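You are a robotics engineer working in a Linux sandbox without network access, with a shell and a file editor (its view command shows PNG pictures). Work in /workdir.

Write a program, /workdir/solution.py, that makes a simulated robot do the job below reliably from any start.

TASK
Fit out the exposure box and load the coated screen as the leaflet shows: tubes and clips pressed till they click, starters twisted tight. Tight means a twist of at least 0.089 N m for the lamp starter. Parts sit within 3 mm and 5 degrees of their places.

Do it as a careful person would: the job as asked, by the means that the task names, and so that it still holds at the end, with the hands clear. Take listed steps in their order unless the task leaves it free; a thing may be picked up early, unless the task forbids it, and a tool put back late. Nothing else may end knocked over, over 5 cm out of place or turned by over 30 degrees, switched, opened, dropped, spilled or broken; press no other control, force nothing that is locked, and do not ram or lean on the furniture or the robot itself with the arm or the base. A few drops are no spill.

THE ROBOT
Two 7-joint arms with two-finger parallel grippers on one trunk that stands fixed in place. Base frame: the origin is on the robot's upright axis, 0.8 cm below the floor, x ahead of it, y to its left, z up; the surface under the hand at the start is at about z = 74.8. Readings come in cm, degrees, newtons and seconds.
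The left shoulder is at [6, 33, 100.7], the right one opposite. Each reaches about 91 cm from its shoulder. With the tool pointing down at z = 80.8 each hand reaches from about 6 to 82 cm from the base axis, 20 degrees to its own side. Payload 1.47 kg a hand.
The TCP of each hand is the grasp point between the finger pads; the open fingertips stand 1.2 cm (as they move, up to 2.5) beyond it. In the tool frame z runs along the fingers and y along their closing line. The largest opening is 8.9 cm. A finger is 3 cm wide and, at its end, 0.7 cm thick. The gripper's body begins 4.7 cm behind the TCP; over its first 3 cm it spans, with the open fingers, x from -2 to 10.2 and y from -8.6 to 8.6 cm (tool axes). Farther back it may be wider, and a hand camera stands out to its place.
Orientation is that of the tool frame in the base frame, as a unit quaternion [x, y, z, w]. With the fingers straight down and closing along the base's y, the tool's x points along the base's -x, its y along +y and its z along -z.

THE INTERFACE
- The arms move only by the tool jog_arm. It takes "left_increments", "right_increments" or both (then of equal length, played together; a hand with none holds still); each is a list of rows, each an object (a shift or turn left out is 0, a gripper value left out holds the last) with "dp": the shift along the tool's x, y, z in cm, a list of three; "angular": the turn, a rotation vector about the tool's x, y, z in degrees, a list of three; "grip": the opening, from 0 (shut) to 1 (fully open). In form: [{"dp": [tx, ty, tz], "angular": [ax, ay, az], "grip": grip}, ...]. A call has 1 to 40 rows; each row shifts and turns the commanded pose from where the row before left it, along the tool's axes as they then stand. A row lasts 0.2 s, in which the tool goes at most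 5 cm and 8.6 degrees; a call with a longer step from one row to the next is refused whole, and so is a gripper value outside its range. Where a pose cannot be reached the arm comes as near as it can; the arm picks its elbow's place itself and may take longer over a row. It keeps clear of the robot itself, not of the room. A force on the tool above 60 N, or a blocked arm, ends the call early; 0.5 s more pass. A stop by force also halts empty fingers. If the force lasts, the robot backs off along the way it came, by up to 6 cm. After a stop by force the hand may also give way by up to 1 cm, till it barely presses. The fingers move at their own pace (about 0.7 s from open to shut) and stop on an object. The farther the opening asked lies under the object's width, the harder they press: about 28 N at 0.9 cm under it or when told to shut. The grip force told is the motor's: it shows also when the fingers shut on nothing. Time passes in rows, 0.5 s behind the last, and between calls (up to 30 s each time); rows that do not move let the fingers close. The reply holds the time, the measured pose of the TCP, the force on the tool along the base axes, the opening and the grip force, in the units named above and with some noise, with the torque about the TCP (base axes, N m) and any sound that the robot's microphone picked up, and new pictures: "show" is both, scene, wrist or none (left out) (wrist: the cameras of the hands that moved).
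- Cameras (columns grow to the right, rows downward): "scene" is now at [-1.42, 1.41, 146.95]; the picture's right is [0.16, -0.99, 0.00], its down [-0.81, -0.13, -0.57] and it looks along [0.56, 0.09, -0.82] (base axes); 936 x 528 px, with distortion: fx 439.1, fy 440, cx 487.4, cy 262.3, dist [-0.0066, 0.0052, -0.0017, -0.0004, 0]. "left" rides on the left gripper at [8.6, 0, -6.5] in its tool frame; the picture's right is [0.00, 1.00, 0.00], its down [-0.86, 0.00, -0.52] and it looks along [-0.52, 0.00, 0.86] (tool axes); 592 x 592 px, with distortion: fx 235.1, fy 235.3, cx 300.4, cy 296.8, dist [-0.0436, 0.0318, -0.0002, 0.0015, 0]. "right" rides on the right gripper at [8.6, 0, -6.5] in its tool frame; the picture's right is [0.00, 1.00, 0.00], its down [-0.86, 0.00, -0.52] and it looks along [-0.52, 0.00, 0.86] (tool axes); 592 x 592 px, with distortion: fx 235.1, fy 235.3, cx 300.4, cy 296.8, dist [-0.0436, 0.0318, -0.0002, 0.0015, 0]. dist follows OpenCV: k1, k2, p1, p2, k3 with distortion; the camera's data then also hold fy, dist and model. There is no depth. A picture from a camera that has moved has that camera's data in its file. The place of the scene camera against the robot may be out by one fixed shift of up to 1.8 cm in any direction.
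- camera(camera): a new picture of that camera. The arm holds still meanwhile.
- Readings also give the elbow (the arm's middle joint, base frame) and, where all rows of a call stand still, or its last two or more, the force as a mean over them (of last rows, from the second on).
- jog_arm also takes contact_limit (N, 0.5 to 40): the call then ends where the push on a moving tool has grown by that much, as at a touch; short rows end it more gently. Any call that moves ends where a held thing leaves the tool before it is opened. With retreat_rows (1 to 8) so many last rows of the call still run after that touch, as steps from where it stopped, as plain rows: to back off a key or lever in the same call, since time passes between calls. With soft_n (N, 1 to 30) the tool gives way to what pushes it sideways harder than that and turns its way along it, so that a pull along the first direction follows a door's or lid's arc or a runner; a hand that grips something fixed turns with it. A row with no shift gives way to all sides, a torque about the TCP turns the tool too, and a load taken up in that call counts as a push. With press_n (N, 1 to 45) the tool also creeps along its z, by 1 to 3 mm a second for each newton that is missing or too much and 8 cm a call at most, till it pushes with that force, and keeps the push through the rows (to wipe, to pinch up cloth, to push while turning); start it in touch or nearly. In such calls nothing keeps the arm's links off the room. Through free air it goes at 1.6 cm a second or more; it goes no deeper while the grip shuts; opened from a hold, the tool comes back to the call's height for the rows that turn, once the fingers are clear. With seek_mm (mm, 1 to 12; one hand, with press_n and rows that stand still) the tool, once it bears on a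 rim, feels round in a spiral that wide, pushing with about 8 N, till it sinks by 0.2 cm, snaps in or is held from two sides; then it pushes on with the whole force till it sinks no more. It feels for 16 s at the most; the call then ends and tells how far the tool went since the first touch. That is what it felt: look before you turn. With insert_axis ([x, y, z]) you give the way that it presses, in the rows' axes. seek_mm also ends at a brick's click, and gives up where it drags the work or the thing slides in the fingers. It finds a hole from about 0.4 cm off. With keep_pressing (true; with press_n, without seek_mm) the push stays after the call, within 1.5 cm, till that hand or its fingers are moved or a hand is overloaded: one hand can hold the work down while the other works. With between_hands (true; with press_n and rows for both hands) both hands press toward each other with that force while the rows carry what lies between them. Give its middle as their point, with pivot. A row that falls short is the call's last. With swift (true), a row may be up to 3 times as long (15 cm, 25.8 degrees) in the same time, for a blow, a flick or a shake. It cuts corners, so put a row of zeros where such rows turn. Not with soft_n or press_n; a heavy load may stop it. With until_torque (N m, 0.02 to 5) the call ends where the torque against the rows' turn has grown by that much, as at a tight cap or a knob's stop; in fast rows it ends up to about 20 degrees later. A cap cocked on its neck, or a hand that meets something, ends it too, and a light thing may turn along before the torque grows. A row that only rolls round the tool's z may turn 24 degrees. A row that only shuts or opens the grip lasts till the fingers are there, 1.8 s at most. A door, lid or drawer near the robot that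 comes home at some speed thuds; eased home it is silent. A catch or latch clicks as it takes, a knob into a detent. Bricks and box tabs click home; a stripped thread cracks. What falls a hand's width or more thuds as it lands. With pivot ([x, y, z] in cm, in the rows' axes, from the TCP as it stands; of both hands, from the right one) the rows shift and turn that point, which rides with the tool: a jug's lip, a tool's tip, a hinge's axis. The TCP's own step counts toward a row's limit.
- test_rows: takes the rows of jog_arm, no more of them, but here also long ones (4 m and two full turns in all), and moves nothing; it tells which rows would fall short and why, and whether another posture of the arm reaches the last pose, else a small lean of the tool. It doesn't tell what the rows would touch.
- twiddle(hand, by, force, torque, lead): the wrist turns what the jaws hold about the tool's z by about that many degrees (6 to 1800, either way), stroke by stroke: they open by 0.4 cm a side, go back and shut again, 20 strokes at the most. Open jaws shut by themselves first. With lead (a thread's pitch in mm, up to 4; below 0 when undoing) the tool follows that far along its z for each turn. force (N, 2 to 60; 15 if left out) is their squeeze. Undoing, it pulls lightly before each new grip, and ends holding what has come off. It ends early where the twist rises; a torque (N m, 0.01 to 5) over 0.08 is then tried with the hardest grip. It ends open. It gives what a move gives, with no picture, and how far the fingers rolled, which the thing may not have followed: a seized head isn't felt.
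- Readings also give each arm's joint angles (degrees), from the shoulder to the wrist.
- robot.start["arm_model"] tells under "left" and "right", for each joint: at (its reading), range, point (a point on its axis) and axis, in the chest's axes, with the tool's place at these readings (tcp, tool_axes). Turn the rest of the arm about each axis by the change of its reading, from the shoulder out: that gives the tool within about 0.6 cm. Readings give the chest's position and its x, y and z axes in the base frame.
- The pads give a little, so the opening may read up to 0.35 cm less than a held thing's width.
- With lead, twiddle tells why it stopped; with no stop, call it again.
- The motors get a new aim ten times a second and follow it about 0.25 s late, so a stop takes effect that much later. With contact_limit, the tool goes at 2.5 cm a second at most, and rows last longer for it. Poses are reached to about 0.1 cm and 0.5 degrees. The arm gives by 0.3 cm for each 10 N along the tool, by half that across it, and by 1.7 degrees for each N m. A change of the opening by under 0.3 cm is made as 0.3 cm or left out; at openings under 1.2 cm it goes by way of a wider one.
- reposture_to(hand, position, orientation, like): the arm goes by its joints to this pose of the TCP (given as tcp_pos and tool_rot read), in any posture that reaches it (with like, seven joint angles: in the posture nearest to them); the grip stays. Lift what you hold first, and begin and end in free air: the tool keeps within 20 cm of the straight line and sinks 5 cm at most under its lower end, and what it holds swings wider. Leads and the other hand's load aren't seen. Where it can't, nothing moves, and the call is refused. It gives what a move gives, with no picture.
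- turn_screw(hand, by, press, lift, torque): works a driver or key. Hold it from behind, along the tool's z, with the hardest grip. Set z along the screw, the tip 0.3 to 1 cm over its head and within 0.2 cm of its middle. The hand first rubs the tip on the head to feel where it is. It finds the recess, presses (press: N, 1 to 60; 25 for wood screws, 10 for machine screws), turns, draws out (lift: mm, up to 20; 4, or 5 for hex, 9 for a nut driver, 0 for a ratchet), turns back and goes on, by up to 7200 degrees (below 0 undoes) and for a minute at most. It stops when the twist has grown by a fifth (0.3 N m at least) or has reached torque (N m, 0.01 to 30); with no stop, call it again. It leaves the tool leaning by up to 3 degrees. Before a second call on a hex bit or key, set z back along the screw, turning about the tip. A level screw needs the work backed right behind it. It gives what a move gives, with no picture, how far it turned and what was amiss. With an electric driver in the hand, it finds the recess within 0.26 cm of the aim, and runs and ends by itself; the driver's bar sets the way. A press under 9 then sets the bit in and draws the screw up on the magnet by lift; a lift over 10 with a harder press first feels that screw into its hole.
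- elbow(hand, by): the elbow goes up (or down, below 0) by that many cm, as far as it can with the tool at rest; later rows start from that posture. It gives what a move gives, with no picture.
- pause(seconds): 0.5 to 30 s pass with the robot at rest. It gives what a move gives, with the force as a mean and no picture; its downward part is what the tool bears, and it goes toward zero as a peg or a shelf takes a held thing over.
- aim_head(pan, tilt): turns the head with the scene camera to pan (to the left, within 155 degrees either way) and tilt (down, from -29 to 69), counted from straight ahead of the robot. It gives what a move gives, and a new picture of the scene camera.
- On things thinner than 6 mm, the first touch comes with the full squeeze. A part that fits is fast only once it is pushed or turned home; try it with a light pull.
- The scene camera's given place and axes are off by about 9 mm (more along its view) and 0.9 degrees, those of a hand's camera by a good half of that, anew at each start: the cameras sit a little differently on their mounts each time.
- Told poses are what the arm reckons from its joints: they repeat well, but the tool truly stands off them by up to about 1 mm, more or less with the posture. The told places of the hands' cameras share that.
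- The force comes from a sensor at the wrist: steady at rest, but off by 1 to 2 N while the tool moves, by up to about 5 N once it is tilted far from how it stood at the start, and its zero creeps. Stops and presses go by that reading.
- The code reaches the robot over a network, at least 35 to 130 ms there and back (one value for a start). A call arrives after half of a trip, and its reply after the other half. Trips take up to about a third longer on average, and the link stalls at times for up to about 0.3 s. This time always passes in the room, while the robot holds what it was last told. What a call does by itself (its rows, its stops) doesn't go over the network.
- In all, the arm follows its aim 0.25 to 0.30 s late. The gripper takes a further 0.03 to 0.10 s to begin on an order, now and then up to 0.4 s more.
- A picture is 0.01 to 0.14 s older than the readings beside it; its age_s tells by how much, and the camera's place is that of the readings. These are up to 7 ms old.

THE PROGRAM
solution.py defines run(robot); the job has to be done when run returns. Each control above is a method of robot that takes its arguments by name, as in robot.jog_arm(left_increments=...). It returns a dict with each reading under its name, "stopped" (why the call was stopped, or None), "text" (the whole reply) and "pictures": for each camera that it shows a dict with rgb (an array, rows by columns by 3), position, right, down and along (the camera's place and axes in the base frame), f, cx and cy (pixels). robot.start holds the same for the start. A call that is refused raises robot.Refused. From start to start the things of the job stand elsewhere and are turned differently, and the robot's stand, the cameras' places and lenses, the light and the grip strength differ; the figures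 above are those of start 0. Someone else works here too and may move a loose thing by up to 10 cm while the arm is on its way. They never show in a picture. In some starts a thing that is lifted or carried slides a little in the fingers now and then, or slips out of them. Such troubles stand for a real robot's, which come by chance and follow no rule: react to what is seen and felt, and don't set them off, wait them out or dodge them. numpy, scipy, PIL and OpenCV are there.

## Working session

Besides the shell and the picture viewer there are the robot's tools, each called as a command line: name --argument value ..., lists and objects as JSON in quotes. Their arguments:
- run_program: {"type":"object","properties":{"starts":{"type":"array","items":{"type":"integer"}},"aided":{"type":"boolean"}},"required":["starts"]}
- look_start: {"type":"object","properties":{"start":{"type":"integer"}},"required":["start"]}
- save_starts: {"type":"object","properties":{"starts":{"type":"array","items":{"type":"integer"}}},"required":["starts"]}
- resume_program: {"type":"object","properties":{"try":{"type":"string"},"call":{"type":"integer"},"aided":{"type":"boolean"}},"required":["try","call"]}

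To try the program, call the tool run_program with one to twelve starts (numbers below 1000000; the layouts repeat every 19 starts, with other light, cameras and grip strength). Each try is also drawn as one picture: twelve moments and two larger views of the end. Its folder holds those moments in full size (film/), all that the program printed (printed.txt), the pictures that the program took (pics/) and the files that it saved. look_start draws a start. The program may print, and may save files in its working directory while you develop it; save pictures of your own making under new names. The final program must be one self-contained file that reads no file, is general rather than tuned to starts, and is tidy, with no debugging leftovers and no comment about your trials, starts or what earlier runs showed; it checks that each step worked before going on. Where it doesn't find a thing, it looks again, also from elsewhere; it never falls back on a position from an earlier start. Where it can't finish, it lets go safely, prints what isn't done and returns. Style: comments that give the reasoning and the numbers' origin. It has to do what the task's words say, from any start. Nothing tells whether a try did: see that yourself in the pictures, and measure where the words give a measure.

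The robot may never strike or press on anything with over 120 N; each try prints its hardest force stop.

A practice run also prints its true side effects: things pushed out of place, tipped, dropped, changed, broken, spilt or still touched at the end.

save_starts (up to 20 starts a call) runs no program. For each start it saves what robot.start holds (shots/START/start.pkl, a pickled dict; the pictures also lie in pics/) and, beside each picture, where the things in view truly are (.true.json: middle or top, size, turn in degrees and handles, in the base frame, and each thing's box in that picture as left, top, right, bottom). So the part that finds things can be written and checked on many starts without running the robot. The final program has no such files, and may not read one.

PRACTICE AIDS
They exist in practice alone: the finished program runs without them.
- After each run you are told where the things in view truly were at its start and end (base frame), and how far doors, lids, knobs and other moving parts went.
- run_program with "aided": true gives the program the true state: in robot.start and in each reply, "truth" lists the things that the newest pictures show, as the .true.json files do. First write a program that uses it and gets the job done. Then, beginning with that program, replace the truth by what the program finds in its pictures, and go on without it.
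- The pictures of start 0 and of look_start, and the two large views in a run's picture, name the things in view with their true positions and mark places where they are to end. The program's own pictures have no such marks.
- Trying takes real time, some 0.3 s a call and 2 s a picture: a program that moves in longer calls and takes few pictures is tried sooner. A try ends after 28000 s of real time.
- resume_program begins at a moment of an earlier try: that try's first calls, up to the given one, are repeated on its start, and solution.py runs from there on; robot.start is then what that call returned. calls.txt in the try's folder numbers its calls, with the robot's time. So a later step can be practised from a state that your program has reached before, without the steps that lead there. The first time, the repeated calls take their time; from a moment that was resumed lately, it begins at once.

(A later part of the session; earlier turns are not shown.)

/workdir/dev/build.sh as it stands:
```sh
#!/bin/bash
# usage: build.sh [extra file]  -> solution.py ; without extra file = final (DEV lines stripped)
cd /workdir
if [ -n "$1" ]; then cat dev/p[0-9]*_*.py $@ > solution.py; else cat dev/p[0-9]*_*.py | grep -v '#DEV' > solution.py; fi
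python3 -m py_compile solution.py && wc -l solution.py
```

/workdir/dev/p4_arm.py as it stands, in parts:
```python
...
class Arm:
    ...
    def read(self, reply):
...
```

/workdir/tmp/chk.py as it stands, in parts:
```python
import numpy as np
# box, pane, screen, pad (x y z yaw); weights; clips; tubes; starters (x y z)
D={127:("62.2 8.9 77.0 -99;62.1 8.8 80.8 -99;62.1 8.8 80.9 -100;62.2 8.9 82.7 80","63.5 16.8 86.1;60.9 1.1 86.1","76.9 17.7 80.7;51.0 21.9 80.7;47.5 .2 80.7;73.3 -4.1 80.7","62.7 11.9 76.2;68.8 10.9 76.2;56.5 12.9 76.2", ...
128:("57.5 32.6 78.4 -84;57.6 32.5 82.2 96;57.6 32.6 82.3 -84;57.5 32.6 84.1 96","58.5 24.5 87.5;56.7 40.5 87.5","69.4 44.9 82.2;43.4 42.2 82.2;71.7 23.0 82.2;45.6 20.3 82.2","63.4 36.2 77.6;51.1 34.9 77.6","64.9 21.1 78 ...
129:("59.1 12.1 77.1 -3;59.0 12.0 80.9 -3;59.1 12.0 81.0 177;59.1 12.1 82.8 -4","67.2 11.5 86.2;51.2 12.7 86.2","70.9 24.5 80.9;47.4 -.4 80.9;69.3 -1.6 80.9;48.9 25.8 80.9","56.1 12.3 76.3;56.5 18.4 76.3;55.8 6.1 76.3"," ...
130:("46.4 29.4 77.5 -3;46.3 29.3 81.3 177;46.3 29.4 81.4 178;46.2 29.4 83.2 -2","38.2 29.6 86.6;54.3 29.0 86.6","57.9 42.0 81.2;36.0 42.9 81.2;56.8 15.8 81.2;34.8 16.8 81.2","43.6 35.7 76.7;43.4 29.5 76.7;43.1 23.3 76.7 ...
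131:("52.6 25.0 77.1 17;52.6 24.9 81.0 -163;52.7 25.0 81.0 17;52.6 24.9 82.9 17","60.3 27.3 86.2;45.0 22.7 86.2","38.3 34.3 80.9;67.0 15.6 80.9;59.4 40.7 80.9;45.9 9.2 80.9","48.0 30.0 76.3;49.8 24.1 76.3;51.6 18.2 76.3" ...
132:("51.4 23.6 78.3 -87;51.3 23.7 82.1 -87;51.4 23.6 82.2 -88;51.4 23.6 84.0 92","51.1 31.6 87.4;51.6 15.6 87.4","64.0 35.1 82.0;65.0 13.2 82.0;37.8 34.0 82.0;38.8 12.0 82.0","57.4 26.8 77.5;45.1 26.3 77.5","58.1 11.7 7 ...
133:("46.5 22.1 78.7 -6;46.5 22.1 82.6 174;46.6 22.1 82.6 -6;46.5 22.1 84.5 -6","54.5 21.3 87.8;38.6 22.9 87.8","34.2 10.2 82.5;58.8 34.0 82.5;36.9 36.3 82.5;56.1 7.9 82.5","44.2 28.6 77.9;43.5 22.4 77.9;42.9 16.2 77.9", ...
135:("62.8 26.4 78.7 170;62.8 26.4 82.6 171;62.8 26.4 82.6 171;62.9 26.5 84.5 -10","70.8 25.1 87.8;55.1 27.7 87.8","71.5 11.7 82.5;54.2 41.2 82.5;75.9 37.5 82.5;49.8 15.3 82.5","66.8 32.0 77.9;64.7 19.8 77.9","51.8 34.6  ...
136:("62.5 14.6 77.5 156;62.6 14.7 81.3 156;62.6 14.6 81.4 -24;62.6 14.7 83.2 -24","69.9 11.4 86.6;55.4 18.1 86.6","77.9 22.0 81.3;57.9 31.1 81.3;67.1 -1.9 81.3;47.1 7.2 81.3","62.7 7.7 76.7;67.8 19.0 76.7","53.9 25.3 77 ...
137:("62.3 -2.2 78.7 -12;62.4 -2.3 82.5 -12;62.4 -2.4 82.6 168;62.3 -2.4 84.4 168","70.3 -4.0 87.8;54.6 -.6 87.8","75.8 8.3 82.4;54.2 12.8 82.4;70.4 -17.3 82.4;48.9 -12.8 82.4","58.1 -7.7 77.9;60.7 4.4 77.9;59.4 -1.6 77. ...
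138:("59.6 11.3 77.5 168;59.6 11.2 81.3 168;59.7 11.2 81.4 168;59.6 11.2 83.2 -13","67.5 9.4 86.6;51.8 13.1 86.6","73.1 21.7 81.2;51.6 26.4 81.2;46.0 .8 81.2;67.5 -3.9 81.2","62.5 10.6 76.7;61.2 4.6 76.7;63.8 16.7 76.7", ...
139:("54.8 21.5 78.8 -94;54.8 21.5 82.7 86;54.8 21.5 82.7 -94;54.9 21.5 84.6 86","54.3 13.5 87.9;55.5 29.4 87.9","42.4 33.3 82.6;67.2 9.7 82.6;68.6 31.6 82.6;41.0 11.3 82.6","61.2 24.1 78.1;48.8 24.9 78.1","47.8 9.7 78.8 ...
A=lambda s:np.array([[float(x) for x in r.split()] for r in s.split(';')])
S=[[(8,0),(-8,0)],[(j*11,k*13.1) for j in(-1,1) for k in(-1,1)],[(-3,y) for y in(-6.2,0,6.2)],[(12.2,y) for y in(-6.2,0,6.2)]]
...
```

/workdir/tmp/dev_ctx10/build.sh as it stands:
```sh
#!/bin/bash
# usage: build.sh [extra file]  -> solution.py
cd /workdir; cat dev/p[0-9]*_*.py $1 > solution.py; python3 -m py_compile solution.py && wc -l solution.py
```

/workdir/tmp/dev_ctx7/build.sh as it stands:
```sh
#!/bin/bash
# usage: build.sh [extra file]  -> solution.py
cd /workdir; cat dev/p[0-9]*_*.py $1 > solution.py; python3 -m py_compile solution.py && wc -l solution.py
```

run_program --starts '[152,153,154,155,156,157,158,159,160,161,162,163]'

```text
start 152: the program ran to its end; ended at 1364 s after 791 calls; force stops 0; side effects: none; picture: runs/053_start152/film.png
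truly, at the start (base frame, cm): exposure box middle [46.5, 22.0, 78.7], turned -6.0 degrees; acrylic pane middle [35.3, 63.0, 77.0], turned -90.0 degrees; coated screen middle [67.6, 64.8, 76.5], turned 40.0 degrees; pressure pad middle [65.3, -19.4, 78.2], turned 102.0 degrees; steel weight middle [50.3, -0.9, 78.6], turned 90.0 degrees; steel weight middle [50.3, -8.9, 78.6], turned 90.0 degrees; lamp tube middle [28.7, -11.3, 76.7], turned -90.0 degrees; lamp tube middle [33.4, -11.3, 76.7], turned -90.0 degrees; lamp tube middle [38.1, -11.3, 76.7], turned -90.0 degrees; lamp starter middle [55.2, -17.6, 76.5], turned 155.0 degrees; lamp starter middle [44.1, -5.3, 77.2], turned 90.0 degrees; lamp starter middle [45.1, -9.1, 76.5], turned -77.0 degrees; pane clip middle [42.7, -15.7, 76.4], turned 90.0 degrees; pane clip middle [44.0, -22.9, 76.4], turned 90.0 degrees; pane clip middle [50.6, -16.6, 76.4], turned 90.0 degrees; pane clip middle [54.7, -31.6, 75.8], turned -8.0 degrees
truly, at the end (base frame, cm): exposure box middle [46.4, 22.1, 78.7], turned -6.0 degrees; acrylic pane middle [46.3, 22.1, 82.6], turned 174.0 degrees; coated screen middle [46.4, 22.1, 82.6], turned -6.0 degrees; pressure pad middle [46.4, 22.1, 84.5], turned -6.0 degrees; steel weight middle [38.4, 22.9, 87.8], turned 98.0 degrees; steel weight middle [54.3, 21.2, 87.8], turned 128.0 degrees; lamp tube middle [43.4, 22.4, 77.9], turned -6.0 degrees; lamp tube middle [44.0, 28.5, 77.9], turned -6.0 degrees; lamp tube middle [42.7, 16.2, 77.9], turned -6.0 degrees; lamp starter middle [59.1, 27.0, 78.6], turned -13.0 degrees; pane clip middle [36.8, 36.2, 82.5], turned 162.0 degrees; pane clip middle [58.7, 33.9, 82.5], turned 150.0 degrees; pane clip middle [34.1, 10.2, 82.5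], turned 99.0 degrees; pane clip middle [55.9, 7.9, 82.5], turned 30.0 degrees; pane board middle [44.7, 62.9, 75.1], turned -90.0 degrees
Looking again, since the acrylic pane slipped out of the fingers.
All parts are fitted.

start 153: the program ran to its end; ended at 1382 s after 896 calls; force stops 0; side effects: none; picture: runs/053_start153/film.png
truly, at the start (base frame, cm): exposure box middle [48.7, 20.7, 77.2], turned -91.0 degrees; acrylic pane middle [43.5, 61.4, 75.4], turned -91.0 degrees; coated screen middle [75.7, 64.3, 74.9], turned 64.0 degrees; pressure pad middle [71.3, -18.8, 76.6], turned 77.0 degrees; steel weight middle [67.8, 2.0, 76.4], turned 98.0 degrees; steel weight middle [55.5, -10.9, 77.0], turned 155.0 degrees; lamp tube middle [33.3, -13.9, 75.1], turned -91.0 degrees; lamp tube middle [38.0, -14.0, 75.1], turned -91.0 degrees; lamp tube middle [42.7, -14.1, 75.1], turned -91.0 degrees; lamp starter middle [49.0, -2.8, 75.7], turned 89.0 degrees; lamp starter middle [48.8, -8.2, 75.7], turned 89.0 degrees; lamp starter middle [47.1, -11.5, 74.9], turned 80.0 degrees; pane clip middle [41.0, 0.3, 74.7], turned 119.0 degrees; pane clip middle [48.4, -25.8, 74.8], turned 89.0 degrees; pane clip middle [59.0, -19.7, 74.8], turned -143.0 degrees; pane clip middle [59.9, -29.8, 74.5], turned 162.0 degrees
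truly, at the end (base frame, cm): exposure box middle [48.7, 20.7, 77.2], turned -91.0 degrees; acrylic pane middle [48.6, 20.7, 81.0], turned -91.0 degrees; coated screen middle [48.7, 20.7, 81.1], turned -91.0 degrees; pressure pad middle [48.8, 20.8, 82.9], turned 89.0 degrees; steel weight middle [48.8, 28.7, 86.3], turned 127.0 degrees; steel weight middle [48.6, 12.8, 86.3], turned 169.0 degrees; lamp tube middle [54.9, 23.6, 76.4], turned -91.0 degrees; lamp tube middle [42.6, 23.9, 76.4], turned -91.0 degrees; lamp starter middle [42.2, 8.7, 77.1], turned 58.0 degrees; lamp starter middle [48.4, 8.5, 77.1], turned 102.0 degrees; lamp starter middle [54.6, 8.4, 77.1], turned -4.0 degrees; pane clip middle [62.0, 31.4, 80.9], turned -155.0 degrees; pane clip middle [35.8, 32.0, 80.9], turned 41.0 degrees; pane clip middle [35.3, 10.0, 80.9], turned -99.0 degrees; pane clip middle [61.5, 9.4, 80.9], turned 154.0 degrees; pane board middle [52.9, 61.2, 73.6], turned -91.0 degrees
All parts are fitted.

start 154: the program ran to its end; ended at 1373 s after 903 calls; force stops 0; side effects: none; picture: runs/053_start154/film.png
truly, at the start (base frame, cm): exposure box middle [63.0, 26.5, 78.7], turned 170.0 degrees; acrylic pane middle [64.7, 69.6, 77.0], turned -104.0 degrees; coated screen middle [87.1, 64.1, 76.5], turned -104.0 degrees; pressure pad middle [73.3, -9.6, 78.2], turned -101.0 degrees; steel weight middle [65.6, 2.7, 78.6], turned 79.0 degrees; steel weight middle [64.0, -5.2, 78.6], turned 79.0 degrees; lamp tube middle [42.3, -3.4, 76.7], turned -101.0 degrees; lamp tube middle [46.9, -4.3, 76.7], turned -101.0 degrees; lamp tube middle [51.5, -5.2, 76.7], turned -101.0 degrees; lamp starter middle [49.5, 8.8, 76.5], turned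 -1.0 degrees; lamp starter middle [58.6, -0.4, 77.2], turned 79.0 degrees; lamp starter middle [55.6, -6.1, 76.5], turned 31.0 degrees; pane clip middle [56.9, -12.2, 76.4], turned -115.0 degrees; pane clip middle [43.9, -18.5, 76.2], turned -161.0 degrees; pane clip middle [62.8, -12.8, 76.4], turned 79.0 degrees; pane clip middle [63.3, -30.5, 75.8], turned -53.0 degrees
truly, at the end (base frame, cm): exposure box middle [62.9, 26.4, 78.7], turned 170.0 degrees; acrylic pane middle [62.9, 26.5, 82.6], turned 170.0 degrees; coated screen middle [63.0, 26.5, 82.6], turned 170.0 degrees; pressure pad middle [63.0, 26.5, 84.5], turned -10.0 degrees; steel weight middle [70.7, 25.1, 87.8], turned 99.0 degrees; steel weight middle [55.1, 27.9, 87.8], turned 99.0 degrees; lamp tube middle [66.9, 32.0, 77.9], turned -9.0 degrees; lamp tube middle [64.8, 19.8, 77.9], turned -10.0 degrees; lamp starter middle [50.9, 28.5, 78.6], turned -16.0 degrees; lamp starter middle [51.9, 34.6, 78.6], turned 84.0 degrees; lamp starter middle [49.8, 22.4, 78.6], turned -79.0 degrees; pane clip middle [54.3, 41.2, 82.5], turned -64.0 degrees; pane clip middle [71.5, 11.6, 82.5], turned -88.0 degrees; pane clip middle [76.0, 37.5, 82.5], turned 129.0 degrees; pane clip middle [49.8, 15.4, 82.5], turned -4.0 degrees
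Looking again, since the steel weight is not in its place.
All parts are fitted.

start 155: the program ran to its end; ended at 1536 s after 924 calls; force stops 0; side effects: none; picture: runs/053_start155/film.png
truly, at the start (base frame, cm): exposure box middle [62.5, 14.6, 77.5], turned 156.0 degrees; acrylic pane middle [66.2, 56.3, 75.7], turned -105.0 degrees; coated screen middle [88.9, 53.0, 75.3], turned 80.0 degrees; pressure pad middle [72.2, -24.0, 77.0], turned -104.0 degrees; steel weight middle [65.1, -11.4, 77.3], turned 76.0 degrees; steel weight middle [64.1, -20.7, 77.3], turned -105.0 degrees; lamp tube middle [41.5, -16.4, 75.5], turned -104.0 degrees; lamp tube middle [46.1, -17.5, 75.5], turned -104.0 degrees; lamp tube middle [50.7, -18.6, 75.5], turned -104.0 degrees; lamp starter middle [57.9, -8.2, 75.3], turned -13.0 degrees; lamp starter middle [58.0, -14.2, 76.0], turned 76.0 degrees; lamp starter middle [56.7, -19.4, 76.0], turned 76.0 degrees; pane clip middle [55.3, -25.1, 75.1], turned 76.0 degrees; pane clip middle [49.3, -33.1, 75.1], turned -7.0 degrees; pane clip middle [61.6, -26.7, 75.1], turned 76.0 degrees; pane clip middle [55.2, -42.1, 74.5], turned 48.0 degrees
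truly, at the end (base frame, cm): exposure box middle [62.5, 14.7, 77.5], turned 155.0 degrees; acrylic pane middle [62.5, 14.7, 81.3], turned 155.0 degrees; coated screen middle [62.5, 14.7, 81.4], turned -25.0 degrees; pressure pad middle [62.5, 14.7, 83.2], turned -25.0 degrees; steel weight middle [69.8, 11.4, 86.6], turned 81.0 degrees; steel weight middle [55.3, 18.0, 86.6], turned -100.0 degrees; lamp tube middle [62.6, 7.8, 76.7], turned -24.0 degrees; lamp tube middle [67.8, 19.1, 76.7], turned -25.0 degrees; lamp starter middle [54.0, 25.4, 77.4], turned -49.0 degrees; lamp starter middle [51.4, 19.7, 77.4], turned 95.0 degrees; lamp starter middle [48.8, 14.1, 77.4], turned 51.0 degrees; pane clip middle [67.1, -1.8, 81.3], turned 86.0 degrees; pane clip middle [77.9, 22.0, 81.3], turned -30.0 degrees; pane clip middle [47.0, 7.3, 81.3], turned 116.0 degrees; pane clip middle [57.9, 31.1, 81.3], turned 130.0 degrees
Looking again, since the lamp starter is not where it was.
All parts are fitted.

start 156: the program ran to its end; ended at 1393 s after 836 calls; force stops 1, the hardest at 60 N; side effects: none; picture: runs/053_start156/film.png
truly, at the start (base frame, cm): exposure box middle [62.3, -2.3, 78.7], turned -12.0 degrees; acrylic pane middle [62.4, 35.8, 76.9], turned -99.0 degrees; coated screen middle [85.1, 32.1, 76.5], turned -99.0 degrees; pressure pad middle [71.5, -41.7, 78.2], turned -130.0 degrees; steel weight middle [61.3, -27.5, 78.5], turned 76.0 degrees; steel weight middle [59.3, -35.3, 78.5], turned 76.0 degrees; lamp tube middle [37.7, -32.5, 76.7], turned -104.0 degrees; lamp tube middle [42.3, -33.6, 76.7], turned -104.0 degrees; lamp tube middle [46.9, -34.7, 76.7], turned -104.0 degrees; lamp starter middle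 [55.5, -21.1, 76.2], turned 80.0 degrees; lamp starter middle [54.2, -30.3, 77.2], turned 76.0 degrees; lamp starter middle [52.9, -35.5, 77.2], turned 76.0 degrees; pane clip middle [41.7, -18.6, 76.2], turned -63.0 degrees; pane clip middle [51.9, -48.7, 76.3], turned -94.0 degrees; pane clip middle [57.8, -42.8, 76.3], turned 76.0 degrees; pane clip middle [58.5, -60.7, 75.7], turned 40.0 degrees
truly, at the end (base frame, cm): exposure box middle [62.2, -2.3, 78.7], turned -12.0 degrees; acrylic pane middle [62.2, -2.3, 82.5], turned -12.0 degrees; coated screen middle [62.1, -2.4, 82.6], turned 168.0 degrees; pressure pad middle [62.3, -2.3, 84.4], turned 168.0 degrees; steel weight middle [70.2, -4.0, 87.8], turned 44.0 degrees; steel weight middle [54.5, -0.5, 87.8], turned 109.0 degrees; lamp tube middle [60.6, 4.4, 77.9], turned 168.0 degrees; lamp tube middle [59.3, -1.7, 77.9], turned 168.0 degrees; lamp tube middle [58.0, -7.7, 77.9], turned 168.0 degrees; pane clip middle [75.7, 8.3, 82.4], turned 10.0 degrees; pane clip middle [70.3, -17.4, 82.4], turned -58.0 degrees; pane clip middle [54.2, 12.8, 82.4], turned 159.0 degrees; pane clip middle [48.8, -12.8, 82.4], turned 87.0 degrees; lamp board middle [53.9, -36.5, 75.6], turned -104.0 degrees
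Looking again, since the steel weight slipped out of the fingers.
All parts are fitted.

start 157: the program ran to its end; ended at 1464 s after 876 calls; force stops 0; side effects: none; picture: runs/053_start157/film.png
truly, at the start (base frame, cm): exposure box middle [59.7, 11.4, 77.5], turned 167.0 degrees; acrylic pane middle [64.9, 55.7, 75.7], turned -103.0 degrees; coated screen middle [91.5, 50.2, 75.3], turned -110.0 degrees; pressure pad middle [71.1, -33.6, 76.9], turned -45.0 degrees; steel weight middle [58.8, -12.4, 77.3], turned 75.0 degrees; steel weight middle [57.2, -18.4, 77.3], turned -89.0 degrees; lamp tube middle [35.3, -17.2, 75.5], turned -105.0 degrees; lamp tube middle [39.8, -18.3, 75.5], turned -105.0 degrees; lamp tube middle [44.4, -19.5, 75.5], turned -105.0 degrees; lamp starter middle [53.1, -9.9, 76.0], turned 75.0 degrees; lamp starter middle [52.5, -16.1, 75.2], turned 72.0 degrees; lamp starter middle [50.4, -20.4, 76.0], turned 75.0 degrees; pane clip middle [48.9, -26.1, 75.1], turned 75.0 degrees; pane clip middle [36.8, -32.6, 75.0], turned -79.0 degrees; pane clip middle [54.1, -28.0, 75.1], turned -4.0 degrees; pane clip middle [53.6, -33.8, 75.1], turned 75.0 degrees
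truly, at the end (base frame, cm): exposure box middle [59.8, 11.4, 77.5], turned 167.0 degrees; acrylic pane middle [59.8, 11.4, 81.3], turned 167.0 degrees; coated screen middle [59.8, 11.3, 81.4], turned 168.0 degrees; pressure pad middle [59.8, 11.3, 83.2], turned -13.0 degrees; steel weight middle [67.7, 9.6, 86.6], turned 92.0 degrees; steel weight middle [52.0, 13.2, 86.6], turned -57.0 degrees; lamp tube middle [62.7, 10.7, 76.7], turned -13.0 degrees; lamp tube middle [64.1, 16.7, 76.7], turned -13.0 degrees; lamp tube middle [61.3, 4.6, 76.7], turned -13.0 degrees; lamp starter middle [49.3, 20.1, 77.4], turned 48.0 degrees; lamp starter middle [46.5, 8.1, 77.4], turned 17.0 degrees; pane clip middle [73.5, 21.6, 81.2], turned 123.0 degrees; pane clip middle [52.1, 26.6, 81.2], turned -46.0 degrees; pane clip middle [67.6, -3.9, 81.2], turned 26.0 degrees; pane clip middle [46.1, 1.1, 81.2], turned 119.0 degrees
Looking again, since the lamp starter is not where it was.
All parts are fitted.

start 158: the program ran to its end; ended at 1492 s after 915 calls; force stops 0; side effects: none; picture: runs/053_start158/film.png
truly, at the start (base frame, cm): exposure box middle [54.8, 21.5, 78.8], turned -93.0 degrees; acrylic pane middle [51.7, 62.2, 77.1], turned 85.0 degrees; coated screen middle [82.8, 67.4, 76.6], turned 57.0 degrees; pressure pad middle [77.9, -20.8, 78.3], turned -50.0 degrees; steel weight middle [62.0, -3.9, 78.7], turned 84.0 degrees; steel weight middle [61.2, -11.8, 78.7], turned 84.0 degrees; lamp tube middle [39.5, -12.2, 76.8], turned -96.0 degrees; lamp tube middle [44.1, -12.7, 76.8], turned -96.0 degrees; lamp tube middle [48.8, -13.1, 76.8], turned -96.0 degrees; lamp starter middle [55.9, -2.3, 77.3], turned 84.0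 degrees; lamp starter middle [57.0, -6.6, 76.6], turned 79.0 degrees; lamp starter middle [56.5, -10.9, 76.6], turned 93.0 degrees; pane clip middle [54.6, -17.3, 76.5], turned 45.0 degrees; pane clip middle [47.1, -27.6, 76.4], turned -58.0 degrees; pane clip middle [60.8, -19.5, 76.5], turned 84.0 degrees; pane clip middle [57.4, -34.4, 75.9], turned -96.0 degrees
truly, at the end (base frame, cm): exposure box middle [54.8, 21.5, 78.8], turned -94.0 degrees; acrylic pane middle [54.8, 21.4, 82.7], turned 86.0 degrees; coated screen middle [54.9, 21.5, 82.7], turned -94.0 degrees; pressure pad middle [54.8, 21.5, 84.6], turned 87.0 degrees; steel weight middle [54.3, 13.6, 87.9], turned 96.0 degrees; steel weight middle [55.3, 29.4, 87.9], turned 126.0 degrees; lamp tube middle [48.8, 24.8, 78.1], turned -94.0 degrees; lamp tube middle [61.2, 24.1, 78.1], turned -94.0 degrees; lamp starter middle [47.9, 9.7, 78.8], turned 51.0 degrees; lamp starter middle [60.2, 8.9, 78.8], turned -16.0 degrees; pane clip middle [68.6, 31.6, 82.6], turned 86.0 degrees; pane clip middle [42.4, 33.2, 82.6], turned -72.0 degrees; pane clip middle [67.2, 9.7, 82.6], turned 168.0 degrees; pane clip middle [41.0, 11.3, 82.6], turned -46.0 degrees
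All parts are fitted.

start 159: the program ran to its end; ended at 1270 s after 827 calls; force stops 0; side effects: none; picture: runs/053_start159/film.png
truly, at the start (base frame, cm): exposure box middle [56.5, 11.4, 77.5], turned -90.0 degrees; acrylic pane middle [47.2, 51.2, 75.8], turned -87.0 degrees; coated screen middle [70.1, 52.5, 75.3], turned -87.0 degrees; pressure pad middle [71.7, -22.2, 77.0], turned -90.0 degrees; steel weight middle [61.7, -11.6, 77.4], turned 90.0 degrees; steel weight middle [62.4, -22.0, 77.4], turned 140.0 degrees; lamp tube middle [40.1, -22.1, 75.5], turned -90.0 degrees; lamp tube middle [44.8, -22.1, 75.5], turned -90.0 degrees; lamp tube middle [49.5, -22.1, 75.5], turned -90.0 degrees; lamp starter middle [36.3, -26.6, 75.3], turned 90.0 degrees; lamp starter middle [55.5, -16.0, 76.0], turned 90.0 degrees; lamp starter middle [55.5, -21.4, 76.0], turned 90.0 degrees; pane clip middle [55.9, -11.1, 75.2], turned -62.0 degrees; pane clip middle [52.6, -37.0, 74.9], turned -70.0 degrees; pane clip middle [63.7, -31.5, 75.2], turned 9.0 degrees; pane clip middle [72.4, -43.1, 74.6], turned -145.0 degrees
truly, at the end (base frame, cm): exposure box middle [56.5, 11.4, 77.5], turned -90.0 degrees; acrylic pane middle [56.5, 11.3, 81.4], turned -90.0 degrees; coated screen middle [56.6, 11.2, 81.4], turned 90.0 degrees; pressure pad middle [56.4, 11.3, 83.3], turned -91.0 degrees; steel weight middle [56.5, 19.4, 86.6], turned 119.0 degrees; steel weight middle [56.4, 3.4, 86.6], turned 155.0 degrees; lamp tube middle [62.7, 14.4, 76.7], turned -90.0 degrees; lamp tube middle [50.3, 14.4, 76.7], turned -90.0 degrees; lamp starter middle [62.6, -0.8, 77.4], turned -9.0 degrees; lamp starter middle [50.2, -0.8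, 77.4], turned 60.0 degrees; pane clip middle [69.5, 0.3, 81.3], turned -173.0 degrees; pane clip middle [69.6, 22.3, 81.3], turned -127.0 degrees; pane clip middle [43.4, 22.5, 81.3], turned 82.0 degrees; pane clip middle [43.3, 0.5, 81.3], turned -82.0 degrees; pane board middle [56.6, 51.7, 73.9], turned -87.0 degrees
All parts are fitted.

start 160: the program ran to its end; ended at 1224 s after 761 calls; force stops 0; side effects: none; picture: runs/053_start160/film.png
truly, at the start (base frame, cm): exposure box middle [50.6, 17.7, 78.8], turned -92.0 degrees; acrylic pane middle [46.4, 55.2, 77.1], turned -93.0 degrees; coated screen middle [74.1, 55.6, 76.6], turned -62.0 degrees; pressure pad middle [76.6, -21.7, 78.1], turned -109.0 degrees; steel weight middle [63.7, -10.1, 78.7], turned 130.0 degrees; steel weight middle [58.5, -16.6, 78.7], turned 86.0 degrees; lamp tube middle [36.7, -17.4, 76.8], turned -94.0 degrees; lamp tube middle [41.4, -17.7, 76.8], turned -94.0 degrees; lamp tube middle [46.1, -18.1, 76.8], turned -94.0 degrees; lamp starter middle [41.9, -4.0, 76.6], turned 2.0 degrees; lamp starter middle [52.6, -12.5, 77.3], turned 86.0 degrees; lamp starter middle [52.1, -17.9, 77.3], turned 86.0 degrees; pane clip middle [51.7, -23.8, 76.5], turned 86.0 degrees; pane clip middle [51.3, -32.1, 76.5], turned -51.0 degrees; pane clip middle [63.3, -24.5, 76.5], turned 41.0 degrees; pane clip middle [57.4, -32.7, 76.5], turned 123.0 degrees
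truly, at the end (base frame, cm): exposure box middle [50.6, 17.7, 78.8], turned -92.0 degrees; acrylic pane middle [50.5, 17.7, 82.7], turned -92.0 degrees; coated screen middle [50.6, 17.7, 82.7], turned -92.0 degrees; pressure pad middle [50.6, 17.6, 84.6], turned -92.0 degrees; steel weight middle [50.4, 9.7, 87.9], turned 157.0 degrees; steel weight middle [50.9, 25.6, 87.9], turned 128.0 degrees; lamp tube middle [56.9, 20.5, 78.0], turned -92.0 degrees; lamp tube middle [44.5, 20.9, 78.0], turned -92.0 degrees; lamp starter middle [56.3, 5.3, 78.7], turned 6.0 degrees; lamp starter middle [44.0, 5.7, 78.7], turned 53.0 degrees; lamp starter middle [50.2, 5.5, 78.7], turned 68.0 degrees; pane clip middle [64.1, 28.2, 82.6], turned 127.0 degrees; pane clip middle [63.3, 6.2, 82.6], turned -102.0 degrees; pane clip middle [37.9, 29.1, 82.6], turned 37.0 degrees; pane clip middle [37.1, 7.2, 82.6], turned 180.0 degrees; pane board middle [55.8, 54.6, 75.2], turned -93.0 degrees
All parts are fitted.

start 161: the program ran to its end; ended at 1449 s after 921 calls; force stops 0; side effects: none; picture: runs/053_start161/film.png
truly, at the start (base frame, cm): exposure box middle [49.8, 25.2, 77.3], turned -75.0 degrees; acrylic pane middle [34.3, 64.1, 75.5], turned -76.0 degrees; coated screen middle [60.9, 75.9, 75.1], turned -40.0 degrees; pressure pad middle [81.8, -3.1, 76.6], turned -23.0 degrees; steel weight middle [60.7, 2.3, 77.1], turned 101.0 degrees; steel weight middle [61.0, -4.2, 77.1], turned -170.0 degrees; lamp tube middle [41.4, -12.1, 75.3], turned -79.0 degrees; lamp tube middle [46.0, -11.2, 75.3], turned -79.0 degrees; lamp tube middle [50.6, -10.3, 75.3], turned -79.0 degrees; lamp starter middle [54.4, 2.1, 75.8], turned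 101.0 degrees; lamp starter middle [53.0, -3.7, 75.1], turned 15.0 degrees; lamp starter middle [56.4, -8.5, 75.8], turned 101.0 degrees; pane clip middle [57.5, -14.3, 74.9], turned 101.0 degrees; pane clip middle [50.0, -25.6, 74.7], turned -154.0 degrees; pane clip middle [65.0, -12.3, 74.9], turned 34.0 degrees; pane clip middle [66.9, -27.8, 74.3], turned -44.0 degrees
truly, at the end (base frame, cm): exposure box middle [49.7, 25.2, 77.3], turned -75.0 degrees; acrylic pane middle [49.6, 25.1, 81.1], turned -75.0 degrees; coated screen middle [49.7, 25.1, 81.2], turned -75.0 degrees; pressure pad middle [49.6, 25.2, 83.0], turned 105.0 degrees; steel weight middle [51.7, 17.5, 86.4], turned 118.0 degrees; steel weight middle [47.5, 32.9, 86.4], turned -140.0 degrees; lamp tube middle [54.9, 29.7, 76.5], turned -75.0 degrees; lamp tube middle [42.9, 26.5, 76.5], turned -75.0 degrees; lamp starter middle [58.8, 15.0, 77.2], turned 71.0 degrees; lamp starter middle [52.8, 13.4, 77.2], turned -8.0 degrees; lamp starter middle [46.8, 11.8, 77.2], turned 85.0 degrees; pane clip middle [65.2, 18.0, 81.1], turned 115.0 degrees; pane clip middle [59.5, 39.2, 81.1], turned -163.0 degrees; pane clip middle [34.2, 32.5, 81.1], turned 112.0 degrees; pane clip middle [39.9, 11.2, 81.1], turned 18.0 degrees; pane board middle [43.4, 66.4, 73.7], turned -76.0 degrees
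Looking again, since the pane clip seems to lie differently at each look.
All parts are fitted.

start 162: the program ran to its end; ended at 1526 s after 956 calls; force stops 0; side effects: none; picture: runs/053_start162/film.png
truly, at the start (base frame, cm): exposure box middle [51.5, 25.8, 78.7], turned -83.0 degrees; acrylic pane middle [40.5, 65.8, 76.9], turned -87.0 degrees; coated screen middle [71.7, 68.6, 76.5], turned -169.0 degrees; pressure pad middle [72.7, -8.7, 78.2], turned -87.0 degrees; steel weight middle [62.2, 1.3, 78.5], turned 93.0 degrees; steel weight middle [62.6, -6.7, 78.5], turned 93.0 degrees; lamp tube middle [41.1, -10.3, 76.7], turned -87.0 degrees; lamp tube middle [45.8, -10.1, 76.7], turned -87.0 degrees; lamp tube middle [50.5, -9.8, 76.7], turned -87.0 degrees; lamp starter middle [56.5, 6.8, 75.9], turned -145.0 degrees; lamp starter middle [56.9, -3.7, 76.4], turned 101.0 degrees; lamp starter middle [56.5, -8.8, 77.2], turned 93.0 degrees; pane clip middle [57.3, -15.7, 76.3], turned -50.0 degrees; pane clip middle [60.3, -23.3, 76.3], turned 171.0 degrees; pane clip middle [63.3, -14.4, 76.3], turned 93.0 degrees; pane clip middle [71.4, -31.8, 75.7], turned 154.0 degrees
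truly, at the end (base frame, cm): exposure box middle [51.5, 25.8, 78.7], turned -83.0 degrees; acrylic pane middle [51.5, 25.7, 82.5], turned -83.0 degrees; coated screen middle [51.5, 25.7, 82.6], turned 97.0 degrees; pressure pad middle [51.5, 25.6, 84.4], turned -83.0 degrees; steel weight middle [52.5, 17.7, 87.8], turned 97.0 degrees; steel weight middle [50.7, 33.5, 87.8], turned 125.0 degrees; lamp tube middle [45.0, 28.0, 77.9], turned -83.0 degrees; lamp tube middle [57.3, 29.5, 77.9], turned -83.0 degrees; lamp starter middle [46.8, 13.0, 78.6], turned -60.0 degrees; lamp starter middle [59.1, 14.4, 78.6], turned 70.0 degrees; pane clip middle [63.2, 38.3, 82.5], turned -19.0 degrees; pane clip middle [37.2, 35.2, 82.5], turned 164.0 degrees; pane clip middle [65.8, 16.4, 82.5], turned 132.0 degrees; pane clip middle [39.8, 13.3, 82.5], turned -151.0 degrees; pane board middle [49.9, 66.3, 75.1], turned -87.0 degrees
Looking again, since the pressure pad is not in its place.
All parts are fitted.

start 163: the program ran to its end; ended at 1537 s after 915 calls; force stops 0; side effects: none; picture: runs/053_start163/film.png
truly, at the start (base frame, cm): exposure box middle [46.9, 26.7, 77.0], turned -76.0 degrees; acrylic pane middle [30.6, 61.9, 75.2], turned -75.0 degrees; coated screen middle [52.8, 67.8, 74.8], turned -75.0 degrees; pressure pad middle [79.0, -3.4, 76.4], turned -111.0 degrees; steel weight middle [58.9, 7.9, 76.8], turned -173.0 degrees; steel weight middle [61.8, -3.0, 76.8], turned 104.0 degrees; lamp tube middle [41.5, -10.9, 75.0], turned -76.0 degrees; lamp tube middle [46.0, -9.7, 75.0], turned -76.0 degrees; lamp tube middle [50.6, -8.5, 75.0], turned -76.0 degrees; lamp starter middle [53.5, 4.1, 75.5], turned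 104.0 degrees; lamp starter middle [53.0, -2.0, 74.8], turned 27.0 degrees; lamp starter middle [56.2, -6.3, 75.5], turned 104.0 degrees; pane clip middle [66.3, -11.7, 74.6], turned -157.0 degrees; pane clip middle [47.6, -24.6, 74.4], turned 70.0 degrees; pane clip middle [60.2, -17.4, 74.6], turned 69.0 degrees; pane clip middle [67.7, -31.2, 74.0], turned -167.0 degrees
truly, at the end (base frame, cm): exposure box middle [46.9, 26.7, 77.0], turned -76.0 degrees; acrylic pane middle [46.8, 26.6, 80.8], turned -76.0 degrees; coated screen middle [46.8, 26.6, 80.9], turned 105.0 degrees; pressure pad middle [46.8, 26.6, 82.7], turned -75.0 degrees; steel weight middle [49.0, 18.9, 86.1], turned -142.0 degrees; steel weight middle [44.8, 34.4, 86.1], turned 135.0 degrees; lamp tube middle [52.1, 31.2, 76.2], turned -75.0 degrees; lamp tube middle [40.1, 28.1, 76.2], turned -76.0 degrees; lamp starter middle [49.9, 14.9, 76.9], turned 74.0 degrees; lamp starter middle [55.9, 16.4, 76.9], turned -69.0 degrees; lamp starter middle [43.9, 13.3, 76.9], turned 89.0 degrees; pane clip middle [31.4, 34.1, 80.8], turned -68.0 degrees; pane clip middle [56.8, 40.6, 80.8], turned 81.0 degrees; pane clip middle [62.3, 19.3, 80.8], turned 128.0 degrees; pane clip middle [36.9, 12.8, 80.8], turned -106.0 degrees; pane board middle [39.7, 64.3, 73.4], turned -75.0 degrees
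Looking again, since the box is not where it was.
Looking again, since the box is not where it was.
All parts are fitted.
```

```bash
cd /workdir; cp -r runs/053_start156 runs/053_start163 runs/053_start162 data/; python3 - <<'E'
s=open('tmp/chk.py').read(); tail=s[s.index('A=lambda'):]
D='''import numpy as np
D={152:("46.4 22.1 78.7 -6;46.3 22.1 82.6 174;46.4 22.1 82.6 -6;46.4 22.1 84.5 -6","38.4 22.9 87.8;54.3 21.2 87.8","36.8 36.2 82.5;58.7 33.9 82.5;34.1 10.2 82.5;55.9 7.9 82.5","43.4 22.4 77.9;44.0 28.5 77.9;42.7 16.2 77.9","59.1 27.0 78.6"),
153:("48.7 20.7 77.2 -91;48.6 20.7 81.0 -91;48.7 20.7 81.1 -91;48.8 20.8 82.9 89","48.8 28.7 86.3;48.6 12.8 86.3","62.0 31.4 80.9;35.8 32.0 80.9;35.3 10.0 80.9;61.5 9.4 80.9","54.9 23.6 76.4;42.6 23.9 76.4","42.2 8.7 77.1;48.4 8.5 77.1;54.6 8.4 77.1"),
154:("62.9 26.4 78.7 170;62.9 26.5 82.6 170;63.0 26.5 82.6 170;63.0 26.5 84.5 -10","70.7 25.1 87.8;55.1 27.9 87.8","54.3 41.2 82.5;71.5 11.6 82.5;76.0 37.5 82.5;49.8 15.4 82.5","66.9 32.0 77.9;64.8 19.8 77.9","50.9 28.5 78.6;51.9 34.6 78.6;49.8 22.4 78.6"),
155:("62.5 14.7 77.5 155;62.5 14.7 81.3 155;62.5 14.7 81.4 -25;62.5 14.7 83.2 -25","69.8 11.4 86.6;55.3 18.0 86.6","67.1 -1.8 81.3;77.9 22.0 81.3;47.0 7.3 81.3;57.9 31.1 81.3","62.6 7.8 76.7;67.8 19.1 76.7","54.0 25.4 77.4;51.4 19.7 77.4;48.8 14.1 77.4"),
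156:("62.2 -2.3 78.7 -12;62.2 -2.3 82.5 -12;62.1 -2.4 82.6 168;62.3 -2.3 84.4 168","70.2 -4.0 87.8;54.5 -.5 87.8","75.7 8.3 82.4;70.3 -17.4 82.4;54.2 12.8 82.4;48.8 -12.8 82.4","60.6 4.4 77.9;59.3 -1.7 77.9;58.0 -7.7 77.9","nan nan nan"),
157:("59.8 11.4 77.5 167;59.8 11.4 81.3 167;59.8 11.3 81.4 168;59.8 11.3 83.2 -13","67.7 9.6 86.6;52.0 13.2 86.6","73.5 21.6 81.2;52.1 26.6 81.2;67.6 -3.9 81.2;46.1 1.1 81.2","62.7 10.7 76.7;64.1 16.7 76.7;61.3 4.6 76.7","49.3 20.1 77.4;46.5 8.1 77.4"),
158:("54.8 21.5 78.8 -94;54.8 21.4 82.7 86;54.9 21.5 82.7 -94;54.8 21.5 84.6 87","54.3 13.6 87.9;55.3 29.4 87.9","68.6 31.6 82.6;42.4 33.2 82.6;67.2 9.7 82.6;41.0 11.3 82.6","48.8 24.8 78.1;61.2 24.1 78.1","47.9 9.7 78.8;60.2 8.9 78.8"),
159:("56.5 11.4 77.5 -90;56.5 11.3 81.4 -90;56.6 11.2 81.4 90;56.4 11.3 83.3 -91","56.5 19.4 86.6;56.4 3.4 86.6","69.5 .3 81.3;69.6 22.3 81.3;43.4 22.5 81.3;43.3 .5 81.3","62.7 14.4 76.7;50.3 14.4 76.7","62.6 -.8 77.4;50.2 -.8 77.4"),
160:("50.6 17.7 78.8 -92;50.5 17.7 82.7 -92;50.6 17.7 82.7 -92;50.6 17.6 84.6 -92","50.4 9.7 87.9;50.9 25.6 87.9","64.1 28.2 82.6;63.3 6.2 82.6;37.9 29.1 82.6;37.1 7.2 82.6","56.9 20.5 78.0;44.5 20.9 78.0","56.3 5.3 78.7;44.0 5.7 78.7;50.2 5.5 78.7"),
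161:("49.7 25.2 77.3 -75;49.6 25.1 81.1 -75;49.7 25.1 81.2 -75;49.6 25.2 83.0 105","51.7 17.5 86.4;47.5 32.9 86.4","65.2 18.0 81.1;59.5 39.2 81.1;34.2 32.5 81.1;39.9 11.2 81.1","54.9 29.7 76.5;42.9 26.5 76.5","58.8 15.0 77.2;52.8 13.4 77.2;46.8 11.8 77.2"),
162:("51.5 25.8 78.7 -83;51.5 25.7 82.5 -83;51.5 25.7 82.6 97;51.5 25.6 84.4 -83","52.5 17.7 87.8;50.7 33.5 87.8","63.2 38.3 82.5;37.2 35.2 82.5;65.8 16.4 82.5;39.8 13.3 82.5","45.0 28.0 77.9;57.3 29.5 77.9","46.8 13.0 78.6;59.1 14.4 78.6"),
163:("46.9 26.7 77.0 -76;46.8 26.6 80.8 -76;46.8 26.6 80.9 105;46.8 26.6 82.7 -75","49.0 18.9 86.1;44.8 34.4 86.1","31.4 34.1 80.8;56.8 40.6 80.8;62.3 19.3 80.8;36.9 12.8 80.8","52.1 31.2 76.2;40.1 28.1 76.2","49.9 14.9 76.9;55.9 16.4 76.9;43.9 13.3 76.9")}
'''
open('tmp/chk053.py','w').write(D+tail)
E
python3 tmp/chk053.py; grep -i "force\|stop" runs/053_start156/calls.txt | head
```

```text
152 pane/screen/pad [0.1 0.  0. ] deg 0.0 weight 0.08 z+9.1 clip 0.08 z+3.8 tube 0.10 z-0.8 starter 0.08 z-0.1
153 pane/screen/pad [0.1  0.   0.14] deg 0.0 weight 0.13 z+9.1 clip 0.05 z+3.7 tube 0.08 z-0.8 starter 0.06 z-0.1
154 pane/screen/pad [0.1  0.14 0.14] deg 0.0 weight 0.15 z+9.1 clip 0.09 z+3.8 tube 0.03 z-0.8 starter 0.05 z-0.1
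155 pane/screen/pad [0. 0. 0.] deg 0.0 weight 0.08 z+9.1 clip 0.09 z+3.8 tube 0.06 z-0.8 starter 0.06 z-0.1
156 pane/screen/pad [0.   0.14 0.1 ] deg 0.0 weight 0.20 z+9.1 clip 0.08 z+3.7 tube 0.06 z-0.8 starter nan z+nan
157 pane/screen/pad [0.  0.1 0.1] deg 1.0 weight 0.11 z+9.1 clip 0.07 z+3.7 tube 0.08 z-0.8 starter 0.11 z-0.1
158 pane/screen/pad [0.1 0.1 0. ] deg 1.0 weight 0.08 z+9.1 clip 0.10 z+3.8 tube 0.08 z-0.7 starter 0.06 z+0.0
159 pane/screen/pad [0.1  0.22 0.14] deg 1.0 weight 0.06 z+9.1 clip 0.08 z+3.8 tube 0.05 z-0.8 starter 0.05 z-0.1
160 pane/screen/pad [0.1 0.  0.1] deg 0.0 weight 0.09 z+9.1 clip 0.07 z+3.8 tube 0.03 z-0.8 starter 0.06 z-0.1
161 pane/screen/pad [0.14 0.1  0.1 ] deg 0.0 weight 0.13 z+9.1 clip 0.07 z+3.8 tube 0.04 z-0.8 starter 0.07 z-0.1
162 pane/screen/pad [0.1 0.1 0.2] deg 0.0 weight 0.28 z+9.1 clip 0.03 z+3.8 tube 0.05 z-0.8 starter 0.05 z-0.1
163 pane/screen/pad [0.14 0.14 0.14] deg 1.0 weight 0.12 z+9.1 clip 0.08 z+3.8 tube 0.08 z-0.8 starter 0.05 z-0.1
```

View /workdir/runs/053_start156/film.png

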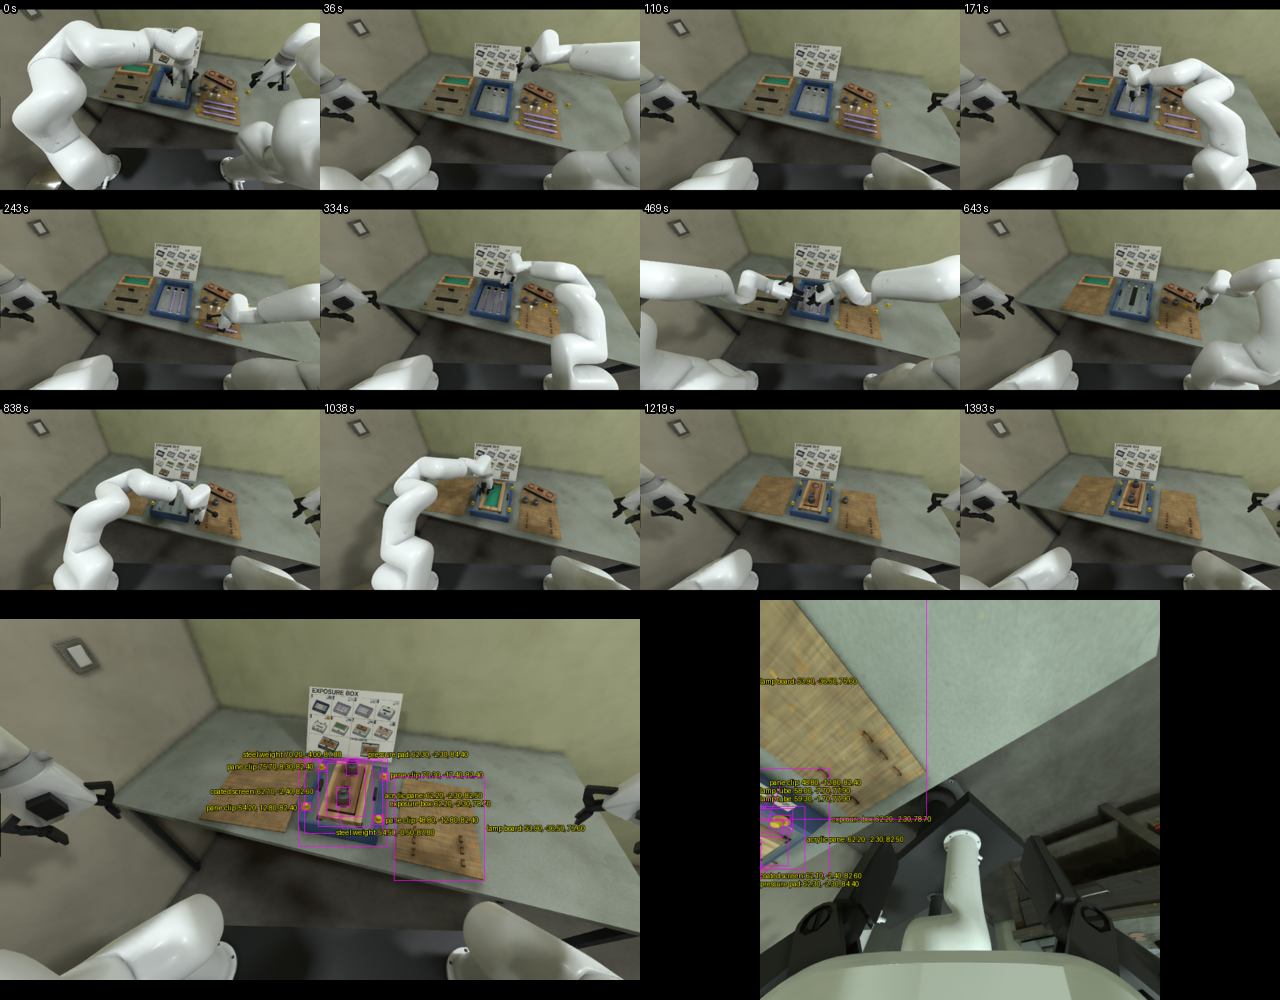

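```bash
cd /workdir; dev/build.sh dev/dbg.py; ls data/053_start156/pics | grep png | sed 's/.png//' | tr '\n' ' '
```

```text
2176 solution.py
000_left 000_right 000_scene 004_scene 007_right 011_right 013_right 016_right 019_right 021_right 024_right 028_left 032_left 034_left 037_left 039_left 042_left 044_left 049_right 053_right 066_right 069_right 112_right 115_right 127_right 130_right 154_right 157_right 168_right 170_right 215_right 218_right 231_right 234_right 268_right 271_right 281_right 284_right 315_right 319_right 330_right 344_left 346_left 381_left 384_left 398_left 401_left 403_left 432_left 434_left 438_right 441_right 454_right 456_right 481_right 484_right 496_right 498_right 523_right 526_right 538_right 540_right 566_left 569_left 581_left 583_left 597_left 600_left 613_left 615_left 642_left 645_left 662_left 665_left 676_left 678_left 680_left 709_left 711_left 714_right 717_right 726_right 728_right 752_right 754_right 756_right 759_right 771_right 773_right 788_right 790_right 792_right 795_right 808_right 810_right 812_right 816_left 819_left 821_left 823_left 825_left 827_left 829_left 833_right 837_right 839_right 842_right 844_right 846_right 848_right 850_right 853_right 865_right 867_right 883_right 885_right 887_right 890_right 892_right 
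```

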